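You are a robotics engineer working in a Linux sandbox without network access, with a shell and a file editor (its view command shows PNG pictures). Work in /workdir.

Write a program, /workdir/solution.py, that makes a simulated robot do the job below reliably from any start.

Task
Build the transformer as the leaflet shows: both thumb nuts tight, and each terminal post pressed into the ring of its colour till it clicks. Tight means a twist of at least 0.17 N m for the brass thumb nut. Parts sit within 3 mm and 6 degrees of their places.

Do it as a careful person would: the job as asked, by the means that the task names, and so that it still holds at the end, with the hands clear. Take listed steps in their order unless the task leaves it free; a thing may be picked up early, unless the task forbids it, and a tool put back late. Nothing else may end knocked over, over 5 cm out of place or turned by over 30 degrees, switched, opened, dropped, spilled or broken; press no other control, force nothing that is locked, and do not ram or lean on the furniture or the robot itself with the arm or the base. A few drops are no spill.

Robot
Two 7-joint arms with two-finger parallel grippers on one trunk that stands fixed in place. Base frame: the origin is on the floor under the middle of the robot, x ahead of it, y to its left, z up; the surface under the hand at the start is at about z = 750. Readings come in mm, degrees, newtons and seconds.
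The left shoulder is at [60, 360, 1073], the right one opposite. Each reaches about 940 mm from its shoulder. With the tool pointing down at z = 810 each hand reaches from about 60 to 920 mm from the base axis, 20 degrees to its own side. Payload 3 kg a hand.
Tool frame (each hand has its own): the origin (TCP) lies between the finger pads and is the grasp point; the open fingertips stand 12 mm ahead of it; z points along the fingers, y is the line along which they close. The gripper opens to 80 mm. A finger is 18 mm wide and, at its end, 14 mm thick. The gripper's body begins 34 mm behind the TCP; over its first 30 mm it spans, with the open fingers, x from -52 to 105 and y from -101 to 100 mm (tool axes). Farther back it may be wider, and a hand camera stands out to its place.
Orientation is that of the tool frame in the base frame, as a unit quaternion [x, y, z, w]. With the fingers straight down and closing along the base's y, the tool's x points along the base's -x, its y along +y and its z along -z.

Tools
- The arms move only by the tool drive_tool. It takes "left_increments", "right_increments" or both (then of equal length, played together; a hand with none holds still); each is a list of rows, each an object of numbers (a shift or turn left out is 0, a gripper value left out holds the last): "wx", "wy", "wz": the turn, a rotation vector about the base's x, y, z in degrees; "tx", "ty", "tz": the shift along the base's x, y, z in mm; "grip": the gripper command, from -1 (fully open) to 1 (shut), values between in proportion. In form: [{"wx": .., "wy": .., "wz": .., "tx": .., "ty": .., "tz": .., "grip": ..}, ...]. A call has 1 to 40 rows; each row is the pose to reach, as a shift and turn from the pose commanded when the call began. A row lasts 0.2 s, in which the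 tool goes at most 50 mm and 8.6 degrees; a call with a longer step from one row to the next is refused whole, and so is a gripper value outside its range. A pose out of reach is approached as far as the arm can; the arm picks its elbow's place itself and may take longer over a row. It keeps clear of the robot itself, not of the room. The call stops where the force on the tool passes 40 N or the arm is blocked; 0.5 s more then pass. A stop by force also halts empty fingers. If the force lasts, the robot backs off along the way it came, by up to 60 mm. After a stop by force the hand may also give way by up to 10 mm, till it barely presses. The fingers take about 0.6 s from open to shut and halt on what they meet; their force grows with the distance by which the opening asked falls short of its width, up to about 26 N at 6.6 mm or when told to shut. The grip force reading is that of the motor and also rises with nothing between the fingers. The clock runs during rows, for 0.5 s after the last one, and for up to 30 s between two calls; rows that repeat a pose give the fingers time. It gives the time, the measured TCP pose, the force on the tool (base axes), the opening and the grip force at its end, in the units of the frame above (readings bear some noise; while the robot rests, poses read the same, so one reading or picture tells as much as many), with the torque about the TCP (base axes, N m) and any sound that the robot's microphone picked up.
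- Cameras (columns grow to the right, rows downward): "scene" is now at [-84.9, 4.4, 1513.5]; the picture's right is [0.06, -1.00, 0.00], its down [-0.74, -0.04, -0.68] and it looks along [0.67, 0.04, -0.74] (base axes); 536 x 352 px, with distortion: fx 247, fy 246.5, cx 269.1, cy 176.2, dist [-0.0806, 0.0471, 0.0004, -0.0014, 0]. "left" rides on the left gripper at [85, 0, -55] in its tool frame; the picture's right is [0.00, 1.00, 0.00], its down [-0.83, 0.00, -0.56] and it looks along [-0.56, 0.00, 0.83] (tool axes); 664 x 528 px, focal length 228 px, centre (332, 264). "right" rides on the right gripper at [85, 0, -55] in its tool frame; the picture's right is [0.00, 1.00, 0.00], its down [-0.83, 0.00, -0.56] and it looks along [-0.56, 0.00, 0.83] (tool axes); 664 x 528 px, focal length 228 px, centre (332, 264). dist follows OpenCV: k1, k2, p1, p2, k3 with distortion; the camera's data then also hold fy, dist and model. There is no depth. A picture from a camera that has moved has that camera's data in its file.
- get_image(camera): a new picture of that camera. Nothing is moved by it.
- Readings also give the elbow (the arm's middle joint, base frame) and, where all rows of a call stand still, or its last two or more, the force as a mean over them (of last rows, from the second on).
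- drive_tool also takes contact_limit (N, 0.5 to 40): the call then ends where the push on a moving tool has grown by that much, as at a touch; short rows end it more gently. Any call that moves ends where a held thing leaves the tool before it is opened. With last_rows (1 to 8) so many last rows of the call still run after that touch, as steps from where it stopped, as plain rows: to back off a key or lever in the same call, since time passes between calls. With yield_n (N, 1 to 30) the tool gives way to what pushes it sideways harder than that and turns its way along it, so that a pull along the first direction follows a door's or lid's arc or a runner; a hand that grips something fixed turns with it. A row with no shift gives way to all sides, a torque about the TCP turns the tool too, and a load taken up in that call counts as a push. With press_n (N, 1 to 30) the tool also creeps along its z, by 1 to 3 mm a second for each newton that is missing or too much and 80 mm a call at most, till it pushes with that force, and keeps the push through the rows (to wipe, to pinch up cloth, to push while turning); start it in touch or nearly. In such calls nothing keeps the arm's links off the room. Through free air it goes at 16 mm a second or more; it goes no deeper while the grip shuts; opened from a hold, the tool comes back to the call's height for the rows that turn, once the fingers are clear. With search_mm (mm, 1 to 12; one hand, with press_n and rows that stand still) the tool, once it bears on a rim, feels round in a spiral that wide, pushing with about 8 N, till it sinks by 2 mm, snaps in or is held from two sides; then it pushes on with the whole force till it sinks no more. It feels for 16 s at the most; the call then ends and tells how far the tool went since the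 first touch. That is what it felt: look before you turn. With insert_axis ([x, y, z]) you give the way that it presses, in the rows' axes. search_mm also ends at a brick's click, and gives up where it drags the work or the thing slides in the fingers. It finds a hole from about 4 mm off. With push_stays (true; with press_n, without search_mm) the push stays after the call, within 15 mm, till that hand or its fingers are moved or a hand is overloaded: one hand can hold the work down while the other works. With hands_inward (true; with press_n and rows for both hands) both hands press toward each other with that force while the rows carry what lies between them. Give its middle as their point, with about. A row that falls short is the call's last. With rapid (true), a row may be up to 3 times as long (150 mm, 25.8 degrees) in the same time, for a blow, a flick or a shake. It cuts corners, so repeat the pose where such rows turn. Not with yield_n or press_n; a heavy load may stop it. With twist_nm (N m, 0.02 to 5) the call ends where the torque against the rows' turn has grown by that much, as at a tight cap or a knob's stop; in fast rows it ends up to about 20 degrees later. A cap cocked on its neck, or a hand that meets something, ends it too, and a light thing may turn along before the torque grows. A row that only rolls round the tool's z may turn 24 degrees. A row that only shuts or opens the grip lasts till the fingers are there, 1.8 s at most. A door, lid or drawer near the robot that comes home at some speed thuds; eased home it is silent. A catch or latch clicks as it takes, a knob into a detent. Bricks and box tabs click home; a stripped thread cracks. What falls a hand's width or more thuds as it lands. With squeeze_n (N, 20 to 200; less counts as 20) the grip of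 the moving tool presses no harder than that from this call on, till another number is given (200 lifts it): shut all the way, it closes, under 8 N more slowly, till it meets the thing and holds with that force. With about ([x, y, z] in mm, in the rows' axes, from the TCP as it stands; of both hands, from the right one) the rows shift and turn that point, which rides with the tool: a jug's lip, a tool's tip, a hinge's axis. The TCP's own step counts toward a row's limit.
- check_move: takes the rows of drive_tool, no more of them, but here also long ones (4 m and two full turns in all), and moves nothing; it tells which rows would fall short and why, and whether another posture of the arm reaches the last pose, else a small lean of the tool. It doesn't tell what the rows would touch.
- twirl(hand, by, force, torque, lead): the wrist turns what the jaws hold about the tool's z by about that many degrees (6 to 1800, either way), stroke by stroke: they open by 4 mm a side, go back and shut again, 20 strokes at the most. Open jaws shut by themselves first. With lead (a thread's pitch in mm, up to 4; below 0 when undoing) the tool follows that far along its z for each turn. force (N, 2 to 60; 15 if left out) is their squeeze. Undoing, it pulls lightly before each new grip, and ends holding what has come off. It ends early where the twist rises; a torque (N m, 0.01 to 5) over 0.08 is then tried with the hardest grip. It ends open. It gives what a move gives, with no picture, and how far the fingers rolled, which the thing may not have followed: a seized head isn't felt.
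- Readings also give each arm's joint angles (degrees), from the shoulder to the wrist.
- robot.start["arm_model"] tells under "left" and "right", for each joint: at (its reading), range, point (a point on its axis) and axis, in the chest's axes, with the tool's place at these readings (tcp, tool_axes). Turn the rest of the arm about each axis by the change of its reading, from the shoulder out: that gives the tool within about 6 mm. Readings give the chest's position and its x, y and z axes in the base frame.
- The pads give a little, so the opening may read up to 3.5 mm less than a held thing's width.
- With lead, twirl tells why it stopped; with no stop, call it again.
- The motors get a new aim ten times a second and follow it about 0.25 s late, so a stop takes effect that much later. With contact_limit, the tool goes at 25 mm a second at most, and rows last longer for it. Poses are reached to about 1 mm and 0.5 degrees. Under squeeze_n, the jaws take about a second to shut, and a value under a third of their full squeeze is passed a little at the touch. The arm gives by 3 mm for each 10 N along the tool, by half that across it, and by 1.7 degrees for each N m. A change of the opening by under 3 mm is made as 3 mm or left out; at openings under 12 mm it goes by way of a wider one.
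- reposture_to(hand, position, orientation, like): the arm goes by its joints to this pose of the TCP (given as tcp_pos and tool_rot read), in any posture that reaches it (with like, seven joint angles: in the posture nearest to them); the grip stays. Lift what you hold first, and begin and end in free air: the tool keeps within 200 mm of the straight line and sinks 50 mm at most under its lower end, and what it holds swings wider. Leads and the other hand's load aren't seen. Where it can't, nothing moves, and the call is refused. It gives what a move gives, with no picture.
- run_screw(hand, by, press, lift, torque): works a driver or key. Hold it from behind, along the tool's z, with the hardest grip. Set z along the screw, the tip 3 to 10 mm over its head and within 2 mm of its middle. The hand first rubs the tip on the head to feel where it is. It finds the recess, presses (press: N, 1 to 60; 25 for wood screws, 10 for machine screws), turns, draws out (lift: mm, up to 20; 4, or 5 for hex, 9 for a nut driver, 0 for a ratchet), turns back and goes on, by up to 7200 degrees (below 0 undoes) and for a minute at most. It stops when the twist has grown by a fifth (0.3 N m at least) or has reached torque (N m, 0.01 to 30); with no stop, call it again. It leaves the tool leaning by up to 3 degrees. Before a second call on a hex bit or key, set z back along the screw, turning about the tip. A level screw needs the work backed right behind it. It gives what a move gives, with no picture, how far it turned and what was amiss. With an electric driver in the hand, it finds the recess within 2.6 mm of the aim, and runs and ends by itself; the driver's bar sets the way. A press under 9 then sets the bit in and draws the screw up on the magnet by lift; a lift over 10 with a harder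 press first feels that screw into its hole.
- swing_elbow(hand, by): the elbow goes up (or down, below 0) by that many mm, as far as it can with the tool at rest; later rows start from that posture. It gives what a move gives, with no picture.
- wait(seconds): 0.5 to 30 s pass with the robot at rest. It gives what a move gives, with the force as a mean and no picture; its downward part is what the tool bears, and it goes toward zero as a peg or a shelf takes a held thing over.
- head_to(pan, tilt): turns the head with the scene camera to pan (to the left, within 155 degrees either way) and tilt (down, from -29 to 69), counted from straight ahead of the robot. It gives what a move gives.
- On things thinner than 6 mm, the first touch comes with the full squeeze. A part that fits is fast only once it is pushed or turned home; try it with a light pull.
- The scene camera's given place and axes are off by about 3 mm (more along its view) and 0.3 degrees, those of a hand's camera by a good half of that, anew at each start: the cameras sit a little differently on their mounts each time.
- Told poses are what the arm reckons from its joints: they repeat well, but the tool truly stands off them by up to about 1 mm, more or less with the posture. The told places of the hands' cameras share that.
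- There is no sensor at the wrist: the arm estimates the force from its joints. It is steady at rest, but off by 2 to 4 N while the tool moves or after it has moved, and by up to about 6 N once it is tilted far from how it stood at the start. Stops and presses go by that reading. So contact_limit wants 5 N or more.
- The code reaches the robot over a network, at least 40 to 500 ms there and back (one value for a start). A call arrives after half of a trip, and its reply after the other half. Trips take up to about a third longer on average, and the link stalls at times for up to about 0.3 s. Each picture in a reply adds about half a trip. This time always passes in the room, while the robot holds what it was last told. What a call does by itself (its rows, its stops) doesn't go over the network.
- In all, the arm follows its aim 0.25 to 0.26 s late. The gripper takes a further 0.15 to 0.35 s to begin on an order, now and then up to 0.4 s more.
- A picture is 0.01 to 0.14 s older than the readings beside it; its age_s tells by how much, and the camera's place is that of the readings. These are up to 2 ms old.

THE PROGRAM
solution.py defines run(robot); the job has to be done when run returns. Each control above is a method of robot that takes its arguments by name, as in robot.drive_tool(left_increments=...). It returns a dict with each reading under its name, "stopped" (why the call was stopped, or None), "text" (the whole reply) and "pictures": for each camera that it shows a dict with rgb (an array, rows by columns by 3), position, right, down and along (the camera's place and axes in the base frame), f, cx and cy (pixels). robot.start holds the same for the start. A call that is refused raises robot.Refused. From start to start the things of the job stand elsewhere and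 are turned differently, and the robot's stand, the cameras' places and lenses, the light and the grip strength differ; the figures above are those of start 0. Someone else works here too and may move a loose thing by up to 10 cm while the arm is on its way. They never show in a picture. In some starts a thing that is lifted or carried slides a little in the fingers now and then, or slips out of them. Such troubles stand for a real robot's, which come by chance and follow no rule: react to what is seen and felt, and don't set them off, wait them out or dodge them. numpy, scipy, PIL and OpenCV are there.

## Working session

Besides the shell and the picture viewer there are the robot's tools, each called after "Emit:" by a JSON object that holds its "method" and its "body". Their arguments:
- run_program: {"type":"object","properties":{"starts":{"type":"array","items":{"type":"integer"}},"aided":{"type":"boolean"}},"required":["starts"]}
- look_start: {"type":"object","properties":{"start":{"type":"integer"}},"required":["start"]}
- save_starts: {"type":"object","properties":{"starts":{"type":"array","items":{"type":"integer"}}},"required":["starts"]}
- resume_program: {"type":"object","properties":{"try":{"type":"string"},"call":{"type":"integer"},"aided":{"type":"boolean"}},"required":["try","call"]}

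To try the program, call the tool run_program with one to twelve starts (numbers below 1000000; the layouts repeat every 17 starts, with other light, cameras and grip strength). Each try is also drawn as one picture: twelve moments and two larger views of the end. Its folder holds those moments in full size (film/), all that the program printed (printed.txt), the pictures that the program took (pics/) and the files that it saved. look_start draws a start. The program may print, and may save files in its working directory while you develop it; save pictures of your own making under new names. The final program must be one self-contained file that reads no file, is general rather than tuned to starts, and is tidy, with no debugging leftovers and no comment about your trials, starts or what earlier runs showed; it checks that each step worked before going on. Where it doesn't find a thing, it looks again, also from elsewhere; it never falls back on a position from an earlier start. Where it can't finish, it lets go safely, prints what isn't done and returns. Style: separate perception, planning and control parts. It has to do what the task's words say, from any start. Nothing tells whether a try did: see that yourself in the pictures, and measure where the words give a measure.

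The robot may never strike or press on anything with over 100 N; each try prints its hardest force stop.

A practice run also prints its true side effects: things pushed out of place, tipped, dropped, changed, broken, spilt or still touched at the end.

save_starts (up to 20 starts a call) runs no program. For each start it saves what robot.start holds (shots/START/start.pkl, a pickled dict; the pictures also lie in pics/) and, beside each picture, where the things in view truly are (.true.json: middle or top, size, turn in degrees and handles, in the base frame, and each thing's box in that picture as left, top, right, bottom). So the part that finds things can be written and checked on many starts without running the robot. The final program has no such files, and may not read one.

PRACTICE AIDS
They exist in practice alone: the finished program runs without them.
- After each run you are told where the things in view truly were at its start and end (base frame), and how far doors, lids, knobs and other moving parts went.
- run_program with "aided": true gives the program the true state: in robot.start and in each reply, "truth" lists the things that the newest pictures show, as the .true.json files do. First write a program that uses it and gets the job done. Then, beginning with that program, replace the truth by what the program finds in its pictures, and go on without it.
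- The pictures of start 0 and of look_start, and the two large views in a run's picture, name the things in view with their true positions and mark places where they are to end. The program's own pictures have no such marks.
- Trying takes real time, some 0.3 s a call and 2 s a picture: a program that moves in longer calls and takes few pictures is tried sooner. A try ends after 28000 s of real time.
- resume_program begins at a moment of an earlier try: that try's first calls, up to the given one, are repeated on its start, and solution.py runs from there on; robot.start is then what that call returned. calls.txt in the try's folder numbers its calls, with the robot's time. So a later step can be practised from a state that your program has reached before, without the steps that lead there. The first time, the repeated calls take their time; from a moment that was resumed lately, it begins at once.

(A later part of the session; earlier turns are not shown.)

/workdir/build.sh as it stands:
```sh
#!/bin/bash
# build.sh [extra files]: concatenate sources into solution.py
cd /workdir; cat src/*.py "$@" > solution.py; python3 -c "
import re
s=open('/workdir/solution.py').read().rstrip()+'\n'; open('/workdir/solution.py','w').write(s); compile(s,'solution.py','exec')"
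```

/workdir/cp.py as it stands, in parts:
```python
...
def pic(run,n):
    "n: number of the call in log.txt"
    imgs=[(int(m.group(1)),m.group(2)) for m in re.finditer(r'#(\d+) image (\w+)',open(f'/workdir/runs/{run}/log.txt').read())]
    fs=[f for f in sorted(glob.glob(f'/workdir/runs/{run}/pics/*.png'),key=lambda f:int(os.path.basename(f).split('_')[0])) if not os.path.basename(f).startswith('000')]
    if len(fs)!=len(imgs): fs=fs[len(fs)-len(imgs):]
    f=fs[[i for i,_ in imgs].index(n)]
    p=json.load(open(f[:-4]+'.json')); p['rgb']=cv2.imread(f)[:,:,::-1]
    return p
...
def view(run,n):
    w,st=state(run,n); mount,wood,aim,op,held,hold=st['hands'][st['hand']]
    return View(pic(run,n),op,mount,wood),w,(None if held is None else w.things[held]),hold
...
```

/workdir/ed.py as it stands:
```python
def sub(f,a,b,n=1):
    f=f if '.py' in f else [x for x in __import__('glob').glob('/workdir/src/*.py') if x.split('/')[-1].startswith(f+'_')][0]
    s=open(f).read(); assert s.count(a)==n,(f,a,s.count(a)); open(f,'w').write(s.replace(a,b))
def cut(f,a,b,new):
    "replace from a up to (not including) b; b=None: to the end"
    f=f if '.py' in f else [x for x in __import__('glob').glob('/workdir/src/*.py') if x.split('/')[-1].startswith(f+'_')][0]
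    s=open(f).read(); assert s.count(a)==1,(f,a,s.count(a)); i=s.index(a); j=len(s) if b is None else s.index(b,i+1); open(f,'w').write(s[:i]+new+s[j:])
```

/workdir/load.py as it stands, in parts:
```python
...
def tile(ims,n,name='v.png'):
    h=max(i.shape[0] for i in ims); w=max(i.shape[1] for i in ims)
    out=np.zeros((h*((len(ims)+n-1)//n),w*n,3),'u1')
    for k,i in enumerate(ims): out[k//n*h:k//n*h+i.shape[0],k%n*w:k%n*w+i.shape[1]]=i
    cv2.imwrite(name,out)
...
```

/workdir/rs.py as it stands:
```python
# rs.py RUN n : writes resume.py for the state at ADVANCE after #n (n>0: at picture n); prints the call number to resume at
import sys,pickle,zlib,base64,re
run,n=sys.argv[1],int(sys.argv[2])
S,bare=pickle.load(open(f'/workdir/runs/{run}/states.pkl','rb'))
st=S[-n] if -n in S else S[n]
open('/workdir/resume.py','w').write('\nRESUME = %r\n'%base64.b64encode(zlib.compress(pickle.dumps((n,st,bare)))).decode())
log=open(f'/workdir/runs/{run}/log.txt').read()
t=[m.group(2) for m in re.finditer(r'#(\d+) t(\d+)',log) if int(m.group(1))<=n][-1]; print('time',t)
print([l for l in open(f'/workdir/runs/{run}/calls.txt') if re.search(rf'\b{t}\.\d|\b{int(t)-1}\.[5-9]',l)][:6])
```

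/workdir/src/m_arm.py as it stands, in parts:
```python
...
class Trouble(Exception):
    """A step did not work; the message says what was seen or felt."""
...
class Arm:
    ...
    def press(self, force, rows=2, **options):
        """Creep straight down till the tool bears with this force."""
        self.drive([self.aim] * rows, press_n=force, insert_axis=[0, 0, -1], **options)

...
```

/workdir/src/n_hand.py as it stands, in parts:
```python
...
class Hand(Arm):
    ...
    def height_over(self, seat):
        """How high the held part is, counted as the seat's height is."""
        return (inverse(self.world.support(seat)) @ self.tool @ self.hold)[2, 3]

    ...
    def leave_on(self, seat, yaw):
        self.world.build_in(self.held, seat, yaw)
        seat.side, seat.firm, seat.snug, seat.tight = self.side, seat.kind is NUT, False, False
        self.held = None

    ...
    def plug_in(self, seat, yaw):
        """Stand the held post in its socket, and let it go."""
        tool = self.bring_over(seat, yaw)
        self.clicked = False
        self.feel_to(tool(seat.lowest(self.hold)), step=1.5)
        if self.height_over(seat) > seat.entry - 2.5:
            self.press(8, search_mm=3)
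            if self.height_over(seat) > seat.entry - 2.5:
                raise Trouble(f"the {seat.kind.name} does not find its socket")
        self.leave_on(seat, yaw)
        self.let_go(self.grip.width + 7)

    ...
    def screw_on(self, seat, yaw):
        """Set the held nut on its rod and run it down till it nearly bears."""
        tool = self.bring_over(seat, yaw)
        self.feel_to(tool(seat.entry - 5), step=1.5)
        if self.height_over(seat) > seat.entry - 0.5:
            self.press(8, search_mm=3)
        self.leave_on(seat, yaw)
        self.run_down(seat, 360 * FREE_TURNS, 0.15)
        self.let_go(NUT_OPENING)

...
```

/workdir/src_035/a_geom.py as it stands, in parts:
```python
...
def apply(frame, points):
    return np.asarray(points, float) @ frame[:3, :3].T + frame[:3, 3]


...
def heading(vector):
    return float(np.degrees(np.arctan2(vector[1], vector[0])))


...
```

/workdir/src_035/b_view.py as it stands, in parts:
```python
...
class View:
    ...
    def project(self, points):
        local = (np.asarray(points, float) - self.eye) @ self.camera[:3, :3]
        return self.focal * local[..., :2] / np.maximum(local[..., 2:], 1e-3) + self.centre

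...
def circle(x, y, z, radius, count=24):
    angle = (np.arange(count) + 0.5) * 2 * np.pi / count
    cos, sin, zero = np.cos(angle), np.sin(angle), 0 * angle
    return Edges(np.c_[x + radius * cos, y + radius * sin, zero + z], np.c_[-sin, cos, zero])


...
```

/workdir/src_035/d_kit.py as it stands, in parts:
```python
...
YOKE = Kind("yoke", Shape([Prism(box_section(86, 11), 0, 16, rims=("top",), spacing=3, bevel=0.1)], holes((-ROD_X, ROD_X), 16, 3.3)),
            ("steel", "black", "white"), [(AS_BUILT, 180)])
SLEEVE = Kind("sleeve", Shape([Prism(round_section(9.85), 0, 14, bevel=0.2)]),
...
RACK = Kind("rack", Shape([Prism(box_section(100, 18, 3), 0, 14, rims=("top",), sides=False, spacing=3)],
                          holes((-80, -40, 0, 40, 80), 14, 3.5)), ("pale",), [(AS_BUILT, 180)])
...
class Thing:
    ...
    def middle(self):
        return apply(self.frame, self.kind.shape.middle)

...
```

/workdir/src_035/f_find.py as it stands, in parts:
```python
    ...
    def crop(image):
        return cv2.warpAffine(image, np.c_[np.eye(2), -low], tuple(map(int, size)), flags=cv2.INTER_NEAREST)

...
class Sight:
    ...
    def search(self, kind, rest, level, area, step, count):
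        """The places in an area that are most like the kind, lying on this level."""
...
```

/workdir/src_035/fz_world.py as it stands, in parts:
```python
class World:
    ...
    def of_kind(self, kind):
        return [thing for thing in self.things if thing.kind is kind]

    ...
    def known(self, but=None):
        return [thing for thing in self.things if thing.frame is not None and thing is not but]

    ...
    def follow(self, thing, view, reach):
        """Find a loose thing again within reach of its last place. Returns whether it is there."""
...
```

```bash
cd /workdir && sed -i 's/            ("steel", "black", "white"), \[(AS_BUILT, 180)\])/            ("steel", "slate", "black", "white"), [(AS_BUILT, 180)])/' src/d_kit.py && grep -c '"steel", "slate", "black", "white"' src/d_kit.py; grep -B14 -A3 "TROUBLE the nut is not" runs/035_start1732/log.txt | grep -v 'image\|settled' | cut -c1-170 | head -40; echo; grep -B7 -A9 "jaws read 0" runs/035_start173[24]/log.txt | grep -v 'image' | cut -d/ -f3 | cut -c9-140
```

```text
1
 hold q0.88 [ 0.8 -0.1 16.1] d[ 0.1 -0.1  0.6] [-0. -0. -0.]
 core True q0.73 [ 649.6 -129.8  750. ] -90.4
  #328 t514 r 1r  [650.9 -53.  923.8] F [ 1.3  0.3 -0.6] op 24.0 
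  #329 t515 r 3r {'contact_limit': 14.0} [651.1 -53.  911.5] F [ 1.3 -1.   1.2] op 24.0 
  #330 t516 r 1r  [650.7 -53.1 917.7] F [ 0.7 -1.1  0.4] op 24.0 
  #331 t517 r 2r {'contact_limit': 14.0} [651.  -52.9 911.3] F [ 1.9 -1.3 -0.8] op 24.0 
  #332 t518 r 1r  [650.1 -53.  917.3] F [ 2.1 -0.6 -0.1] op 24.0 
  #333 t518 r 2r {'contact_limit': 14.0} [650.4 -52.8 911.7] F [0.  0.1 1. ] op 24.0 
  #334 t519 r 1r  [650.3 -53.6 916.3] F [1.7 1.  1.3] op 24.0 
  #335 t520 r 2r {'contact_limit': 14.0} [650.2 -53.2 910.9] F [ 1.6 -0.5 -0.6] op 24.0 
  #336 t522 r 6r {'contact_limit': 14.0} [650.6 -52.9 906.2] F [ 0.3 -0.1  6.6] op 23.7 
 height 140.1 (seat 133.0 entry 141.0)
  #337 t543 r twirl {'by': 1800.0, 'force': 15, 'torque': 0.15, 'lead': 1.0} [648.8 -55.  903.5] F [ 1.1 -0.4  1.2] op 0.0 STOP the grip shut on nothing heard: thud finge
TROUBLE the nut is not where it was
CLEAR [650.1 -53.8 892.1]
  #338 t544 r 1r  [648.8 -55.  903.5] F [ 1.1 -0.5  1.3] op 0.0 
  #339 t545 r 1r  [648.8 -55.  903.5] F [ 1.1 -0.5  1.2] op 39.0 
--
  #358 t583 r 25r  [649.8 -53.9 930.2] F [ 0.7 -0.3 -0.5] op 23.7 
 hold q0.83 [ 0.  -0.1 14.5] d[-0.1 -0.1 -0.2] [-0. -0. -0.]
 core True q0.83 [ 650.  -129.7  750. ] -90.0
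  #360 t584 r 1r  [650.1 -53.5 921.3] F [ 0.7 -1.2  0.4] op 23.7 
  #361 t585 r 3r {'contact_limit': 14.0} [649.  -53.8 909.3] F [ 0.8 -0.6 -0.4] op 23.7 
  #362 t586 r 1r  [650.4 -53.9 914.9] F [ 2.3 -1.1 -1. ] op 23.7 
  #363 t587 r 2r {'contact_limit': 14.0} [650.5 -54.1 909.7] F [0.6 0.  0.7] op 23.7 
  #364 t588 r 1r  [649.6 -53.4 915.1] F [ 0.3 -0.5  0.9] op 23.7 
  #365 t588 r 2r {'contact_limit': 14.0} [649.6 -53.6 909.6] F [-0.3 -1.7 -0.2] op 23.7 
  #366 t590 r 6r {'contact_limit': 14.0} [650.1 -53.2 904.8] F [-0.7 -1.   9. ] op 23.7 
 height 140.3 (seat 133.0 entry 141.0)
  #367 t611 r twirl {'by': 1800.0, 'force': 15, 'torque': 0.15, 'lead': 1.0} [650.4 -56.4 902.8] F [ 0.6 -0.2 -0.1] op 0.0 STOP the grip shut on nothing heard: thud finge
TROUBLE the nut is not where it was
CLEAR [650.  -53.7 892.1]
  #368 t612 r 1r  [650.4 -56.4 902.8] F [ 0.7 -0.2  0. ] op 0.0 
  #369 t613 r 1r  [650.4 -56.4 902.7] F [ 0.9 -0.6 -0.6] op 39.0 
--
  #417 t729 l 6r {'contact_limit': 14.0} [589.5  52.8 766.2] F [-0.6 -0.5 -0.8] op 38.7 
  #418 t730 l 1r  [590.6  54.  771.7] F [-0.1 -0.8 -0.7] op 38.7 
  #419 t731 l 2r {'contact_limit': 14.0} [590.6  53.8 765.6] F [-1.3 -0.9  0.5] op 38.7 
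  #420 t732 l 1r  [590.6  53.8 765.5] F [-1.4 -0.9  0.5] op 23.7 
DOWN [590.  50. 750.] -45.0

  #151 t238 r 19r  [ 483.3 -268.6  818.3] F [ 0.2 -0.7  1.4] op 63.7 
 follow spacer 62 True q0.91 [ 483.4 -268.7  750. ] 72.7 rest0
  #153 t239 r 2r  [ 482.7 -268.8  794.3] F [ 2.7 -0.8  1.4] op 63.7 
  #154 t241 r 6r {'contact_limit': 14.0} [ 483.2 -269.   763.8] F [ 2.6 -1.1 -1.2] op 63.7 
 settled err [-0.2 -0.3  0.3] off [0. 0. 0.]
  #155 t242 r 1r  [ 483.2 -269.   763.9] F [ 2.6 -1.2 -1.2] op 0.0 
TROUBLE the jaws read 0 mm on the spacer
CLEAR [ 483.2 -269.   763.9]
  #156 t243 r 1r  [ 483.2 -269.   763.9] F [ 2.6 -1.1 -1.3] op 0.0 
  #157 t245 r 1r  [ 483.2 -269.4  763.9] F [ 1.2 -1.4 -0.7] op 63.7 
  #158 t247 r 6r  [ 482.7 -269.4  819.3] F [ 2.1 -0.5 -0.2] op 63.7 
  #160 t248 r 5r  [ 482.4 -269.3  900.3] F [ 0.5 -1.1 -0.7] op 63.7 
  #161 t250 r 4r  [ 442.5 -269.5  960.5] F [ 0.7 -0.8  0.8] op 79.7 
 block
 follow rack 120 True q0.66 [ 649.2 -384.8  750. ] 89.7 rest0

  #458 t1129 l 19r  [782.6  72.6 827.3] F [-0.1  2.1 -0.4] op 37.0 
 follow yellow post 50 True q0.78 [782.8  70.7 750. ] -113.3 rest0
  #460 t1130 l 2r  [783.1  72.3 802.4] F [0.4 0.5 0.2] op 37.0 
  #461 t1132 l 6r {'contact_limit': 14.0} [782.5  71.7 772.3] F [-0.1  3.5 -0.2] op 37.0 
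 settled err [-0.6 -0.1  0.5] off [0. 0. 0.]
  #462 t1134 l 1r  [783.5  71.2 776. ] F [-0.4 -0.3  6.9] op 0.0 
TROUBLE the jaws read 0 mm on the yellow post
CLEAR [783.5  71.2 776. ]
  #463 t1135 l 1r  [783.3  71.5 776.1] F [1.1 1.4 0. ] op 0.0 
  #464 t1136 l 1r  [783.3  71.4 776. ] F [ 1.1  1.5 -0.2] op 37.0 
  #465 t1138 l 6r  [783.   71.8 830.7] F [-0.6  2.5 -1.3] op 37.0 
  #467 t1141 l 8r  [742.7  71.6 960.4] F [ 0.   0.6 -1.5] op 80.0 
 block
 follow rack 120 True q0.89 [ 647.6 -185.4  750. ] 90.1 rest0
 review missing [] 
```

```bash
cd /workdir && cat > t75.py <<'EOF'
import re,os,numpy as np
rows=[]
for run in sorted(r for r in os.listdir('runs') if r[:3]>='027' and os.path.exists(f'runs/{r}/log.txt')):
    L=open(f'runs/{run}/log.txt').read().split('\n')
    for i,l in enumerate(L):
        m=re.match(r' height ([\d.]+) \(seat 133',l)
        if m:
            p=L[i-1]; F=re.search(r'F \[([^\]]*)\]',p).group(1).split(); nxt=L[i+1]; k=i+1
            srch='search' in nxt
            if srch: k+=1
            tw=L[k]; z0=float(re.search(r'\[([^\]]*)\] F',p).group(1).split()[2])
            z1=re.search(r'\[([^\]]*)\] F',tw); z1=float(z1.group(1).split()[2]) if z1 else 0
            rows.append((float(m.group(1)),float(F[2]),srch,'nothing' in tw,z0-z1,run, (float(re.search(r'\[([^\]]*)\] F',nxt).group(1).split()[2])-z0) if srch else 0))
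rows.sort()
print(len(rows)); print(np.histogram([r[0] for r in rows],np.arange(135,143,.5)))
for r in rows:
    if r[0]>139.6 or r[3]: print(r[0],r[1],'search %.1f'%r[6] if r[2] else '','FELL'*r[3],round(r[4],1),r[5][4:])
EOF
python3 t75.py; grep -E "^ core " runs/035_start1732/log.txt | cut -c12-50 | tr '\n' ';'
```

```text
78
(array([ 0,  0,  0,  0,  0,  0,  5, 25, 31, 10,  5,  0,  2,  0,  0]), array([135. , 135.5, 136. , 136.5, 137. , 137.5, 138. , 138.5, 139. ,
       139.5, 140. , 140.5, 141. , 141.5, 142. , 142.5]))
139.7 4.8   2.0 start2
139.7 8.8   1.1 start1738
139.7 8.8   3.4 start1719
139.7 9.0   3.2 start1728
140.0 6.9   2.3 start2
140.1 6.6  FELL 2.7 start1732
140.1 6.7   4.3 start16
140.3 7.9   2.1 start1732
140.3 9.0  FELL 2.0 start1732
141.0 10.7 search -1.9  5.0 start1719
141.2 8.9 search -2.6  5.1 start1711
q0.80 [ 649.2 -130.3  750. ] -90.0;q0.82 [ 649.1 -130.3  750. ] -90.0;q0.81 [ 649.1 -130.3  750. ] -90.0;q0.81 [ 649.1 -130.3  750. ] -90.0;q0.72 [ 648.5 -130.3  750. ] -89.9;q0.70 [ 648.3 -129.9  750. ] -89.9;q0.81 [ 648.6 -130.1  750. ] -89.9;q0.73 [ 648.7 -130.1  750. ] -90.0;q0.76 [ 648.6 -129.9  750. ] -89.7;q0.77 [ 648.5 -128.8  750. ] -89.8;q0.79 [ 648.6 -129.8  750. ] -90.0;q0.71 [ 648.6 -130.2  750. ] -89.9;q0.75 [ 648.2 -130.4  750. ] -90.4;q0.70 [ 648.2 -130.   750. ] -89.9;q0.73 [ 647.9 -130.   750. ] -89.5;q0.71 [ 648.2 -129.9  750. ] -89.8;q0.74 [ 648.8 -129.9  750. ] -89.9;q0.76 [ 648.3 -129.8  750. ] -90.0;q0.76 [ 648.4 -129.9  750. ] -89.9;q0.79 [ 648.5 -129.8  750. ] -89.9;q0.77 [ 648.8 -129.9  750. ] -90.0;q0.85 [ 649.1 -130.4  750. ] -89.9;q0.79 [ 649. -130.  750.] -90.1;q0.77 [ 648.3 -130.   750. ] -89.9;q0.79 [ 648.6 -129.7  750. ] -89.9;q0.73 [ 649.6 -129.8  750. ] -90.4;q0.83 [ 650.  -129.7  750. ] -90.0;q0.84 [ 649.3 -130.4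  750. ] -90.0;q0.92 [ 648.8 -130.1  750. ] -90.1;q0.93 [ 649.2 -129.9  750. ] -90.5;q0.84 [ 649.7 -130.   750. ] -90.9;q0.93 [ 649.  -129.7  750. ] -90.4;q0.84 [ 648.7 -129.8  750. ] -90.3;q0.88 [ 647.6 -128.9  750. ] -90.5;q0.90 [ 648.8 -128.7  750. ] -90.7;q0.92 [ 647.4 -129.1  750. ] -90.6;q0.95 [ 648.6 -129.8  750. ] -90.7;q0.90 [ 647.8 -128.6  750. ] -90.6;q0.91 [ 648.8 -130.   750. ] -90.8;q0.89 [ 647.9 -128.5  750. ] -90.6;q0.87 [ 648.8 -130.   750. ] -90.7;q0.90 [ 648.5 -130.1  750. ] -90.7;q0.86 [ 649.  -129.7  750. ] -90.6;
```

```bash
cd /workdir && grep -h "search_mm" runs/0[23]*/log.txt | sed -e 's/.*search_mm/search_mm/' -e 's/ J [-0-9 ]*//' | cut -c1-260 | tail -22; grep -A6 "height 140.3" runs/035_start1732/log.txt | tail -7 | cut -c1-200
```

```text
search_mm': 4} [ 703.1 -124.5  881.4] F [-0.9  0.2  0.2] op 21.9 STOP stopped in row 2 (right hand): it sank and bears again, or is held from two sides the right tool went since the first touch: [0.0, -1.6, -23.5]
search_mm': 4} [690.8 -34.3 897.7] F [-0.1 -0.7 -1.5] op 47.5 STOP stopped in row 2 (left hand): it sank and bears again, or is held from two sides the left tool went since the first touch: [1.4, 1.6, -7.2]
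search_mm': 3} [720.3 -48.  903.1] F [0.1 1.6 1.2] op 23.8 STOP stopped in row 2 (right hand): it sank and bears again, or is held from two sides the right tool went since the first touch: [0.0, -1.1, -2.4]
search_mm': 4} [698.4 -65.8 812.4] F [ 0.7  1.  -2.9] op 49.9 STOP stopped in row 2 (right hand): it sank and bears again, or is held from two sides the right tool went since the first touch: [-0.1, 3.9, -56.9]
search_mm': 4} [698.6 -65.8 812.9] F [ 1.5  1.5 -1.6] op 49.9 STOP stopped in row 2 (right hand): it sank and bears again, or is held from two sides the right tool went since the first touch: [-0.2, 0.9, -53.4]
search_mm': 4} [747.4  34.6 811.4] F [ 0.5  1.6 -0.3] op 48.6 STOP stopped in row 2 (right hand): it sank and bears again, or is held from two sides the right tool went since the first touch: [-1.4, -0.8, -46.1]
search_mm': 4} [748.2  70.7 888.9] F [0.7 1.4 1.3] op 47.1 STOP stopped in row 2 (left hand): it sank and bears again, or is held from two sides the left tool went since the first touch: [1.6, -0.2, -15.1]
search_mm': 3} [747.9  79.1 897.5] F [-0.4 -0.6  4.6] op 13.7 STOP stopped in row 2 (left hand): it sank and bears again, or is held from two sides the left tool went since the first touch: [0.0, -1.4, -5.8]
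search_mm': 3} [655.6  92.5 903.5] F [-0.7  1.4  2.1] op 23.8 STOP stopped in row 2 (right hand): it sank and bears again, or is held from two sides the right tool went since the first touch: [-0.2, 0.0, -1.9]
search_mm': 3} [637.8 -36.3 897.7] F [-0.3  2.6  1. ] op 13.7 STOP stopped in row 2 (right hand): it sank and bears again, or is held from two sides the right tool went since the first touch: [-0.7, -2.8, -8.3]
search_mm': 3} [696.5 -85.9 897.4] F [-1.4  1.1  2. ] op 13.5 STOP stopped in row 2 (right hand): it sank and bears again, or is held from two sides the right tool went since the first touch: [-0.8, 2.3, -6.7]
search_mm': 3} [746.6 -12.9 897.9] F [-2.1  0.5  2.2] op 13.7 STOP stopped in row 2 (right hand): it sank and bears again, or is held from two sides the right tool went since the first touch: [-0.9, -3.9, -8.4]
search_mm': 4} [ 656.  -105.3  813.1] F [ 1.8 -1.7 -3.7] op 49.8 STOP stopped in row 2 (left hand): it sank and bears again, or is held from two sides the left tool went since the first touch: [-1.4, 1.3, 0.1]
search_mm': 3} [ 657.5 -133.1  898.1] F [ 1.1 -2.2 -0.2] op 13.8 STOP stopped in row 2 (left hand): it sank and bears again, or is held from two sides the left tool went since the first touch: [-0.9, 0.2, -5.3]
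search_mm': 4} [663.6 -79.  888.9] F [ 0.3 -1.6  0.6] op 47.3 STOP stopped in row 2 (right hand): it sank and bears again, or is held from two sides the right tool went since the first touch: [0.7, 1.7, -15.8]
search_mm': 4} [665.4 -69.4 888.7] F [-3.2  0.   1.1] op 47.3 STOP stopped in row 2 (left hand): it sank and bears again, or is held from two sides the left tool went since the first touch: [1.8, 0.1, -15.9]
search_mm': 3} [675.7 -16.7 897.3] F [-3.1 -0.9  1. ] op 13.8 STOP stopped in row 2 (left hand): it sank and bears again, or is held from two sides the left tool went since the first touch: [-0.1, 1.5, -7.4]
search_mm': 3} [ 656.6 -119.8  898.1] F [ 0.1 -1.6  3.7] op 13.8 STOP stopped in row 2 (right hand): it sank and bears again, or is held from two sides the right tool went since the first touch: [-0.1, 2.8, -7.3]
search_mm': 3} [539.2  60.5 897.3] F [ 1.7 -0.4  0.7] op 13.4 STOP stopped in row 2 (left hand): it sank and bears again, or is held from two sides the left tool went since the first touch: [-1.2, 0.8, -7.4]
search_mm': 3} [743.5  84.2 897.4] F [ 0.4 -0.1  2.6] op 13.7 STOP stopped in row 2 (right hand): it sank and bears again, or is held from two sides the right tool went since the first touch: [-1.4, -2.0, -5.5]
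search_mm': 3} [748.7  79.3 897.9] F [ 0.2 -0.4  2. ] op 13.7 STOP stopped in row 2 (left hand): it sank and bears again, or is held from two sides the left tool went since the first touch: [-0.9, -0.1, -5.5]
search_mm': 4} [ 745.6 -170.4  876. ] F [-2.6 -1.3  4.8] op 17.9 STOP stopped in row 2 (right hand): it sank and bears again, or is held from two sides the right tool went since the first touch: [-1.8, -2.5, -29.8]
 height 140.3 (seat 133.0 entry 141.0)
  #527 t1125 r twirl {'by': 1800.0, 'force': 15, 'torque': 0.15, 'lead': 1.0} [ 647.8 -206.4  903.2] F [1.4 0.8 0.9] op 37.8  fingers rolled: 1050.0 strokes: 7
  #528 t1186 r twirl {'by': 822.0, 'force': 15, 'torque': 0.15, 'lead': 1.0} [ 648.1 -206.9  902.9] F [1.7 0.4 0.7] op 37.8  fingers rolled: 822.0 strokes: 6
  #529 t1186 r 1r  [ 648.  -206.9  902.9] F [1.7 0.5 0.8] op 37.8 
  #530 t1188 r 4r  [ 648.2 -207.1  957. ] F [-0.1  0.2  0.6] op 37.8 
TIGHTEN right 76.0 300 fully=0
  #532 t1191 r 12r  [ 648.1 -206.2  952.8] F [ 0.5  0.5 -0.2] op 37.8 
```

```bash
cd /workdir && cat > e2.py <<'EOF'
from ed import *
sub('n','''        if self.height_over(seat) > seat.entry - 0.5:
            self.press(8, search_mm=3)
        self.leave_on(seat, yaw)
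''','''        self.press(8, search_mm=3)
        if self.height_over(seat) > seat.entry - 0.3:
            raise Trouble("the nut does not find its rod")
        self.leave_on(seat, yaw)
''')
EOF
python3 e2.py; grep -n "ADVANCE.*nut" runs/035_start1732/log.txt | head -2; n=$(grep "ADVANCE.*nut" runs/035_start1732/log.txt | head -1 | grep -oE '#[0-9]+' | tr -d '#'); python3 rs.py 035_start1732 $n; ./build.sh dev.py resume.py
```

```text
474:ADVANCE after #318 the left nut at 133 mm
516:ADVANCE after #348 the left nut at 133 mm
time 501
['318 500.9 s drive_tool\n', '319 501.4 s check_move\n']
```

Emit:
{"method": "resume_program", "body": {"try": "035_start1732", "call": 318}}

```text
start 1732: the program ran to its end; ended at 1364 s after 257 calls; force stops 0; side effects: none; picture: runs/039_start1732/film.png
truly, at the start (base frame, mm): transformer core middle [648.0, -130.0, 820.0], turned -90.0 degrees; green spacer middle [483.0, -268.0, 755.0], turned 73.0 degrees; green spacer middle [786.0, 140.0, 755.0], turned 153.0 degrees; bare copper coil middle [561.0, 20.0, 762.0], turned -104.0 degrees; bare copper coil middle [680.0, 261.0, 762.0], turned 60.0 degrees; green spacer middle [479.0, 95.0, 755.0], turned 39.0 degrees; green spacer middle [767.0, 55.0, 755.0], turned 81.0 degrees; taped coil middle [694.0, 25.0, 760.0], turned -1.0 degrees; taped coil middle [686.0, 109.0, 760.0], turned 176.0 degrees; core yoke middle [763.0, -122.0, 758.0], turned -93.0 degrees; porcelain sleeve middle [519.0, -355.0, 757.0], turned -140.0 degrees; porcelain sleeve middle [586.0, -535.0, 757.0], turned 74.0 degrees; terminal board middle [734.0, -380.0, 766.0], turned -101.0 degrees; brass thumb nut middle [543.0, -550.0, 757.0], turned 102.0 degrees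; brass thumb nut middle [771.0, -252.0, 757.0], turned 81.0 degrees; green terminal post middle [530.0, -113.0, 757.0], turned -159.0 degrees
truly, at the end (base frame, mm): transformer core middle [647.0, -130.0, 820.0], turned -90.0 degrees; green spacer middle [648.0, -164.0, 817.0], turned 0.0 degrees; green spacer middle [648.0, -95.0, 783.0], turned -179.0 degrees; bare copper coil middle [648.0, -164.0, 800.0], turned -180.0 degrees; bare copper coil middle [648.0, -95.0, 800.0], turned -90.0 degrees; green spacer middle [648.0, -164.0, 783.0], turned 1.0 degrees; green spacer middle [648.0, -95.0, 817.0], turned 0.0 degrees; taped coil middle [648.0, -164.0, 832.0], turned 0.0 degrees; taped coil middle [648.0, -95.0, 832.0], turned 90.0 degrees; core yoke middle [648.0, -130.0, 853.0], turned -90.0 degrees; porcelain sleeve middle [648.0, -205.0, 868.0], turned 108.0 degrees; terminal board middle [648.0, -129.0, 879.0], turned -90.0 degrees; brass thumb nut middle [648.0, -205.0, 890.0], turned -93.0 degrees; brass thumb nut middle [647.0, -54.0, 890.0], turned 7.0 degrees; green terminal post middle [648.0, -151.0, 888.0], turned -59.0 degrees; black terminal post middle [648.0, -85.0, 888.0], turned -49.0 degrees
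The transformer is built: both nuts are tight and all five posts have clicked home.
```

```bash
cd /workdir && grep -B1 -A2 "search_mm" runs/039_start1732/log.txt | sed -e 's/ J [-0-9 ]*/ /' -e 's/stopped in row 2//' | cut -c1-270 | head -20; grep -B12 -A3 "13 mm short" runs/035_start1741/log.txt | grep -v "image" | cut -c1-170;  grep -A40 "TILTED2$" runs/035_start1738/log.txt | grep -E "^[A-Z]| follow| review" | cut -c1-150 | head -12
```

```text
  #330 t519 r 6r {'contact_limit': 14.0} [650.  -52.8 904.3] F [-4.5 -1.   4.2] op 23.7 
  #331 t525 r 2r {'press_n': 8, 'search_mm': 3} [649.5 -53.1 903.9] F [ 0.4 -0.9  1.2] op 23.7 STOP  (right hand): it sank and bears again, or is held from two sides the right tool went since the first touch: [-0.5, -0.4, -0.4]
 height 137.7 (seat 133.0 entry 141.0)
  #332 t588 r twirl {'by': 1800.0, 'force': 15, 'torque': 0.15, 'lead': 1.0} [648.3 -54.  902.8] F [ 0.2 -0.8 -0.2] op 37.8 fingers rolled: 1040.0 strokes: 7
--
  #351 t674 r 6r {'contact_limit': 14.0} [ 648.5 -206.   903.8] F [-1.8 -1.2  7.6] op 24.3 
  #352 t683 r 2r {'press_n': 8, 'search_mm': 3} [ 649.2 -205.5  902.3] F [3.2 0.4 0.1] op 23.7 STOP  (right hand): it sank and bears again, or is held from two sides the right tool went since the first touch: [0.7, 0.5, -1.6]
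 height 137.3 (seat 133.0 entry 141.0)
  #353 t746 r twirl {'by': 1800.0, 'force': 15, 'torque': 0.15, 'lead': 1.0} [ 648.2 -205.8  900. ] F [ 0.8 -0.2  0.9] op 37.8 fingers rolled: 1020.0 strokes: 7
  #347 t648 r twirl {'by': 1800.0, 'force': 15, 'torque': 0.15, 'lead': 1.0} [679.8   7.5 902.1] F [-1.2  1.5 -1.5] op 37.8  fingers rolled: 1040.0 strokes: 7
  #348 t708 r twirl {'by': 832.0, 'force': 15, 'torque': 0.15, 'lead': 1.0} [679.    7.2 899.2] F [-0.6  1.3 -1.2] op 37.8  fingers rolled: 832.0 strokes: 6
  #349 t709 r 1r  [679.    7.1 899.2] F [-1.   1.1 -1.3] op 37.8 
  #350 t710 r 4r  [678.9   7.4 954.7] F [ 0.5  0.9 -1.4] op 37.8 
ADVANCE after #350 the right nut at 133 mm
TAKE right nut [ 593.1 -266.1  750. ] 0.7 yaw150 l0.0 s0.0 r0.0 a0 g7 
  #352 t714 r 14r  [ 593.2 -265.9  820.8] F [-1.1  2.5 -0.9] op 37.8 
 follow nut 43 True q0.82 [ 588.4 -264.9  750. ] 1.1 rest0
  #354 t716 r 2r  [ 588.  -264.8  795.4] F [-0.3  1.3 -0.8] op 37.8 
  #355 t718 r 6r {'contact_limit': 14.0} [ 589.2 -264.5  778.4] F [-0.7  1.3 -0.1] op 37.8 STOP stopped in row 6 (right hand): the force on the tool changed by as much as
  #356 t719 r 3r {'contact_limit': 14.0} [ 589.  -264.5  778.4] F [-1.6  1.5 -1.1] op 37.8 STOP stopped in row 3 (right hand): the force on the tool changed by as much as
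TROUBLE the right hand met something 13 mm short of its aim
CLEAR [ 589.  -264.5  778.4]
  #357 t720 r 1r  [ 588.9 -264.6  778.4] F [-1.6  1.5 -0.9] op 37.8 
  #358 t720 r 1r  [ 588.9 -264.5  778.4] F [-1.7  1.6 -1. ] op 37.8 
 follow yoke 117 True q0.63 [865.6 122.6 750. ] 104.2 rest0 TILTED2
ADVANCE after #251 the yoke
TAKE left yoke [865.6 122.6 750. ] 104.2 yaw180 l-30 s0 r6 a0 g7 
 follow yoke 117 True q0.93 [865.5 126.2 750. ] 102.8 rest0
ADVANCE after #255 the yoke
TAKE left yoke [865.5 126.2 750. ] 102.8 yaw180 l-30 s10 r0 a0 g7 
 follow yoke 117 True q0.94 [865.4 126.1 750. ] 103.0 rest0
DOWN [590. 225. 750.] 0.0
 follow yoke 117 True q0.95 [589.8 225.6 750. ] 0.4 rest0
ADVANCE after #268 the yoke
TAKE left yoke [589.8 225.6 750. ] 0.4 yaw180 l0.0 s0.0 r0.0 a0 g7 
 follow yoke 117 True q0.90 [589.7 225.4 750. ] 0.6 rest0
```

```bash
cd /workdir && export OMP_NUM_THREADS=1 && ./build.sh && python3 - <<'EOF'
from bench import *
v,w,held,hold=view('035_start1741',353)
im=np.ascontiguousarray(gam(v.rgb.astype('u1')[:,:,::-1]))
for t in w.known()+w.fixtures:
    if t.seat is None:
        for p in v.project(apply(t.frame,t.kind.shape.surface)): 
            if abs(p).max()<2000: cv2.circle(im,tuple(p.astype(int)),0,(255,0,255))
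cv2.imwrite('v.png',im[::-1,::-1])
print([(t.kind.name,t.middle.round()) for t in w.known()+w.fixtures if t.seat is None and norm(t.middle[:2]-(588,-265))<200])
EOF
sed -n '/#358 /,/OVER/p' runs/035_start1741/log.txt | grep -E "^[A-Z]| follow| review" | cut -c1-150
```

```text
[('rack', array([ 647., -334.,  757.])), ('nut', array([ 593., -266.,  759.])), ('red post', array([ 423., -166.,  757.])), ('blue post', array([ 675., -309.,  757.])), ('block', array([ 728., -329.,  756.]))]
 follow rack 120 True q0.78 [ 623.8 -333.   750. ] 93.2 rest0
 review missing [] 
ADVANCE after #363 the right nut at 133 mm
TAKE right nut [ 587.8 -265.5  750. ] 1.2 yaw0 l0.0 s0.0 r0.0 a0 g7 
 follow nut 43 True q0.82 [ 589.1 -265.9  750. ] 1.1 rest0
OVER x76.0 yaw315
```

View /workdir/v.png

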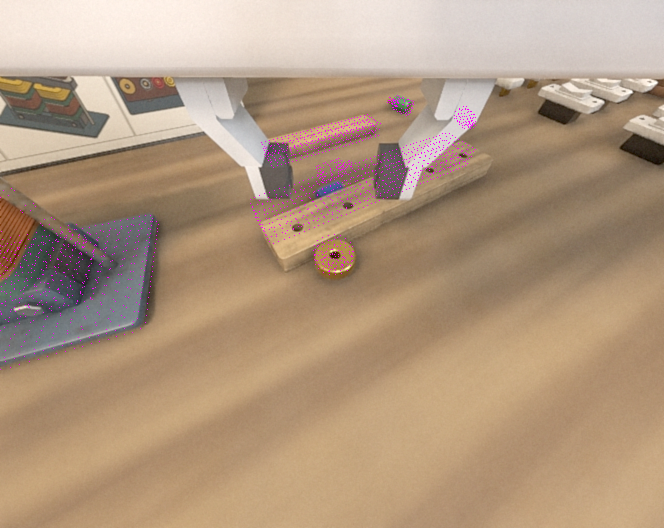

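```bash
cd /workdir && sed -n '/#284 /,/OVER/p' runs/035_start1741/log.txt | grep -v "image\|settled" | cut -c1-140 | head -50
```

```text
  #284 t489 r 17r  [ 619.7 -334.6  794.9] F [-0.2  1.5 -1.8] op 8.1 STOP stopped in row 4 (right hand): the held thing left the tool
TROUBLE the right arm was stopped: stopped in row 4 (right hand): the held thing left the tool; the commanded pose is now the measured one
CLEAR [ 619.7 -334.6  794.9]
  #285 t490 r 1r  [ 619.9 -334.6  795.3] F [-1.3  1.  -1.2] op 0.0 
  #286 t491 r 1r  [ 619.9 -334.7  795.3] F [-1.2  1.1 -1.2] op 62.0 
  #287 t493 r 6r  [ 619.5 -334.6  849.4] F [-1.6  1.1 -1.1] op 62.0 
  #289 t496 r 13r  [ 544.5 -289.4  960.3] F [-0.3  1.1 -1.5] op 80.1 
 block
 follow rack 120 True q0.74 [ 647.3 -334.3  750. ] 90.8 rest0
 review missing [] 
ADVANCE after #290 the board
TAKE right board [ 702.3 -328.3  750. ] -88.4 TOUCH -79
  #292 t503 r 7r  [ 700.1 -248.7  844.6] F [-0.8  1.4 -0.5] op 0.0 
 follow board 121 True q0.83 [ 703.2 -328.7  750. ] -89.4 rest0 TILTED20
  #294 t505 r 2r  [ 702.9 -249.   818.3] F [-1.7  0.6 -0.8] op 0.0 
  #295 t506 r 6r {'contact_limit': 14.0} [ 702.6 -249.8  787.5] F [-1.3  1.3 -1.3] op 0.0 
DRAG to [ 713.8 -288.4  750. ] -95.6
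  #296 t508 r 2r {'contact_limit': 14.0} [ 702.4 -248.7  783.7] F [-1.5  1.6 -0.6] op 0.0 
  #297 t508 r 2r {'press_n': 10} [ 703.2 -249.6  780. ] F [-3.4  0.5 10.1] op 0.0 
  #298 t510 r 7r {'press_n': 10} [ 725.4 -210.4  774.7] F [-2.8 -1.2  7.9] op 0.0 
  #299 t511 r 1r  [ 725.5 -210.3  774.7] F [-2.  -1.   7.5] op 0.0 
  #300 t513 r 4r  [ 724.  -209.7  824.8] F [-0.8  1.1 -2.7] op 0.0 
 follow board 121 True q0.83 [ 705.3 -285.3  750. ] -94.2 rest0 TILTED19
ADVANCE after #301 the board
TAKE right board [ 705.3 -285.3  750. ] -94.2 yaw0 l0 s-10 r0 a-60 g7 
  #303 t521 r 13r  [ 709.3 -226.1  818.1] F [-0.6  2.  -1.7] op 70.2 
 follow board 121 True q0.79 [ 704.8 -284.9  750. ] -94.2 rest0 TILTED19
  #305 t523 r 2r  [ 709.2 -224.8  793.2] F [-0.7  1.9 -1.7] op 70.2 
  #306 t525 r 6r {'contact_limit': 14.0} [ 709.3 -224.7  763.5] F [-1.   1.3 -1.2] op 70.2 
  #307 t526 r 1r  [ 708.7 -224.9  763.9] F [-0.8  0.5 -1.4] op 46.6 
DOWN [565. 150. 750.] 0.0
  #309 t532 r 22r  [504.7 150.  793.9] F [-1.7  1.2 -0.6] op 46.6 
  #310 t534 r 6r {'contact_limit': 14.0} [504.6 150.  763.9] F [-0.3  1.4 -2. ] op 46.6 
  #311 t535 r 1r  [504.9 150.  763.9] F [-0.7  0.4 -1.9] op 69.5 
  #312 t536 r 4r  [504.9 150.3 818.5] F [ 0.2  1.8 -2.1] op 69.5 
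 follow board 121 True q0.82 [563.1 150.1 750. ] 0.9 rest0
ADVANCE after #313 the board
TAKE right board [563.1 150.1 750. ] 0.9 yaw0 l0.0 s0.0 r0.0 a0 g7 
  #315 t539 r 4r  [562.9 149.5 818.1] F [-0.7  1.4 -1. ] op 61.6 
  #316 t540 r swing_elbow {'by': 200} [562.7 149.6 818.2] F [-0.1  1.7 -1.5] op 61.6 
 follow board 121 True q0.85 [563.  149.9 750. ] 0.9 rest0
  #318 t542 r 2r  [563.7 150.5 794.3] F [ 0.   2.2 -1.5] op 61.6 
  #319 t544 r 6r {'contact_limit': 14.0} [563.  150.2 764.1] F [-0.3  1.5  0.3] op 61.6 
  #320 t546 r 1r  [563.1 150.4 764.2] F [ 0.2  2.2 -0.6] op 47.5 
OVER x0 yaw0
```

```bash
cd /workdir && export OMP_NUM_THREADS=1 && python3 - <<'EOF'
from bench import *
ims=[]
for n in (290,293,301,304,325):
  try:
    v,w,held,hold=view('035_start1741',n); r=w.of_kind(RACK)[0]
    print(n,w.follow(r,v,120),r.frame[:3,3].round(1),round(heading(r.frame[:,0]),1),round(r.quality,2))
    if n in (301,304): ims.append(crop(pic('035_start1741',n),(60,60,604,460),1))
  except KeyError: pass
tile(ims,2)
EOF
```

```text
290 True [ 647.3 -334.3  750. ] 90.8 0.74
293 True [ 646.6 -334.5  750. ] 90.6 0.64
301 True [ 646.1 -334.4  750. ] 90.9 0.73
304 False [ 647.3 -334.3  750. ] 90.8 0.74
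```

View /workdir/v.png

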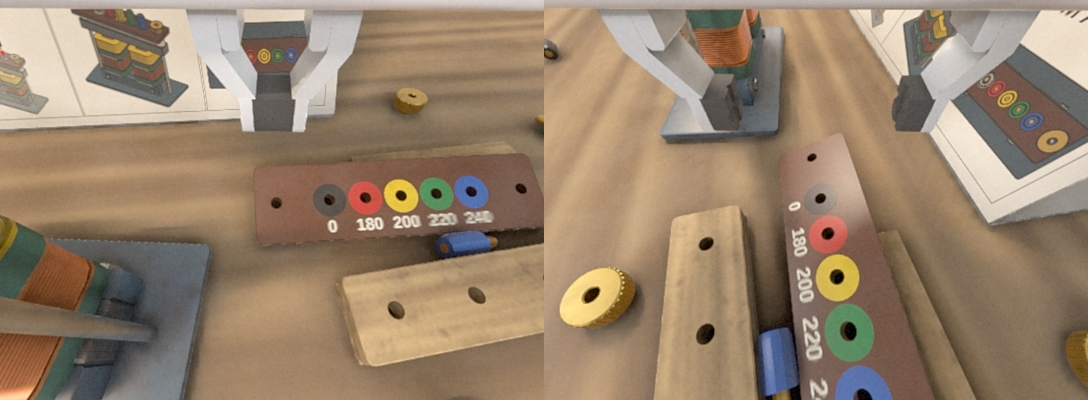

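```bash
cd /workdir && ./build.sh && python3 lint.py | head -3; ./build.sh dev.py
```

```text
undefined set()
unused names set()
unused attrs set()
```

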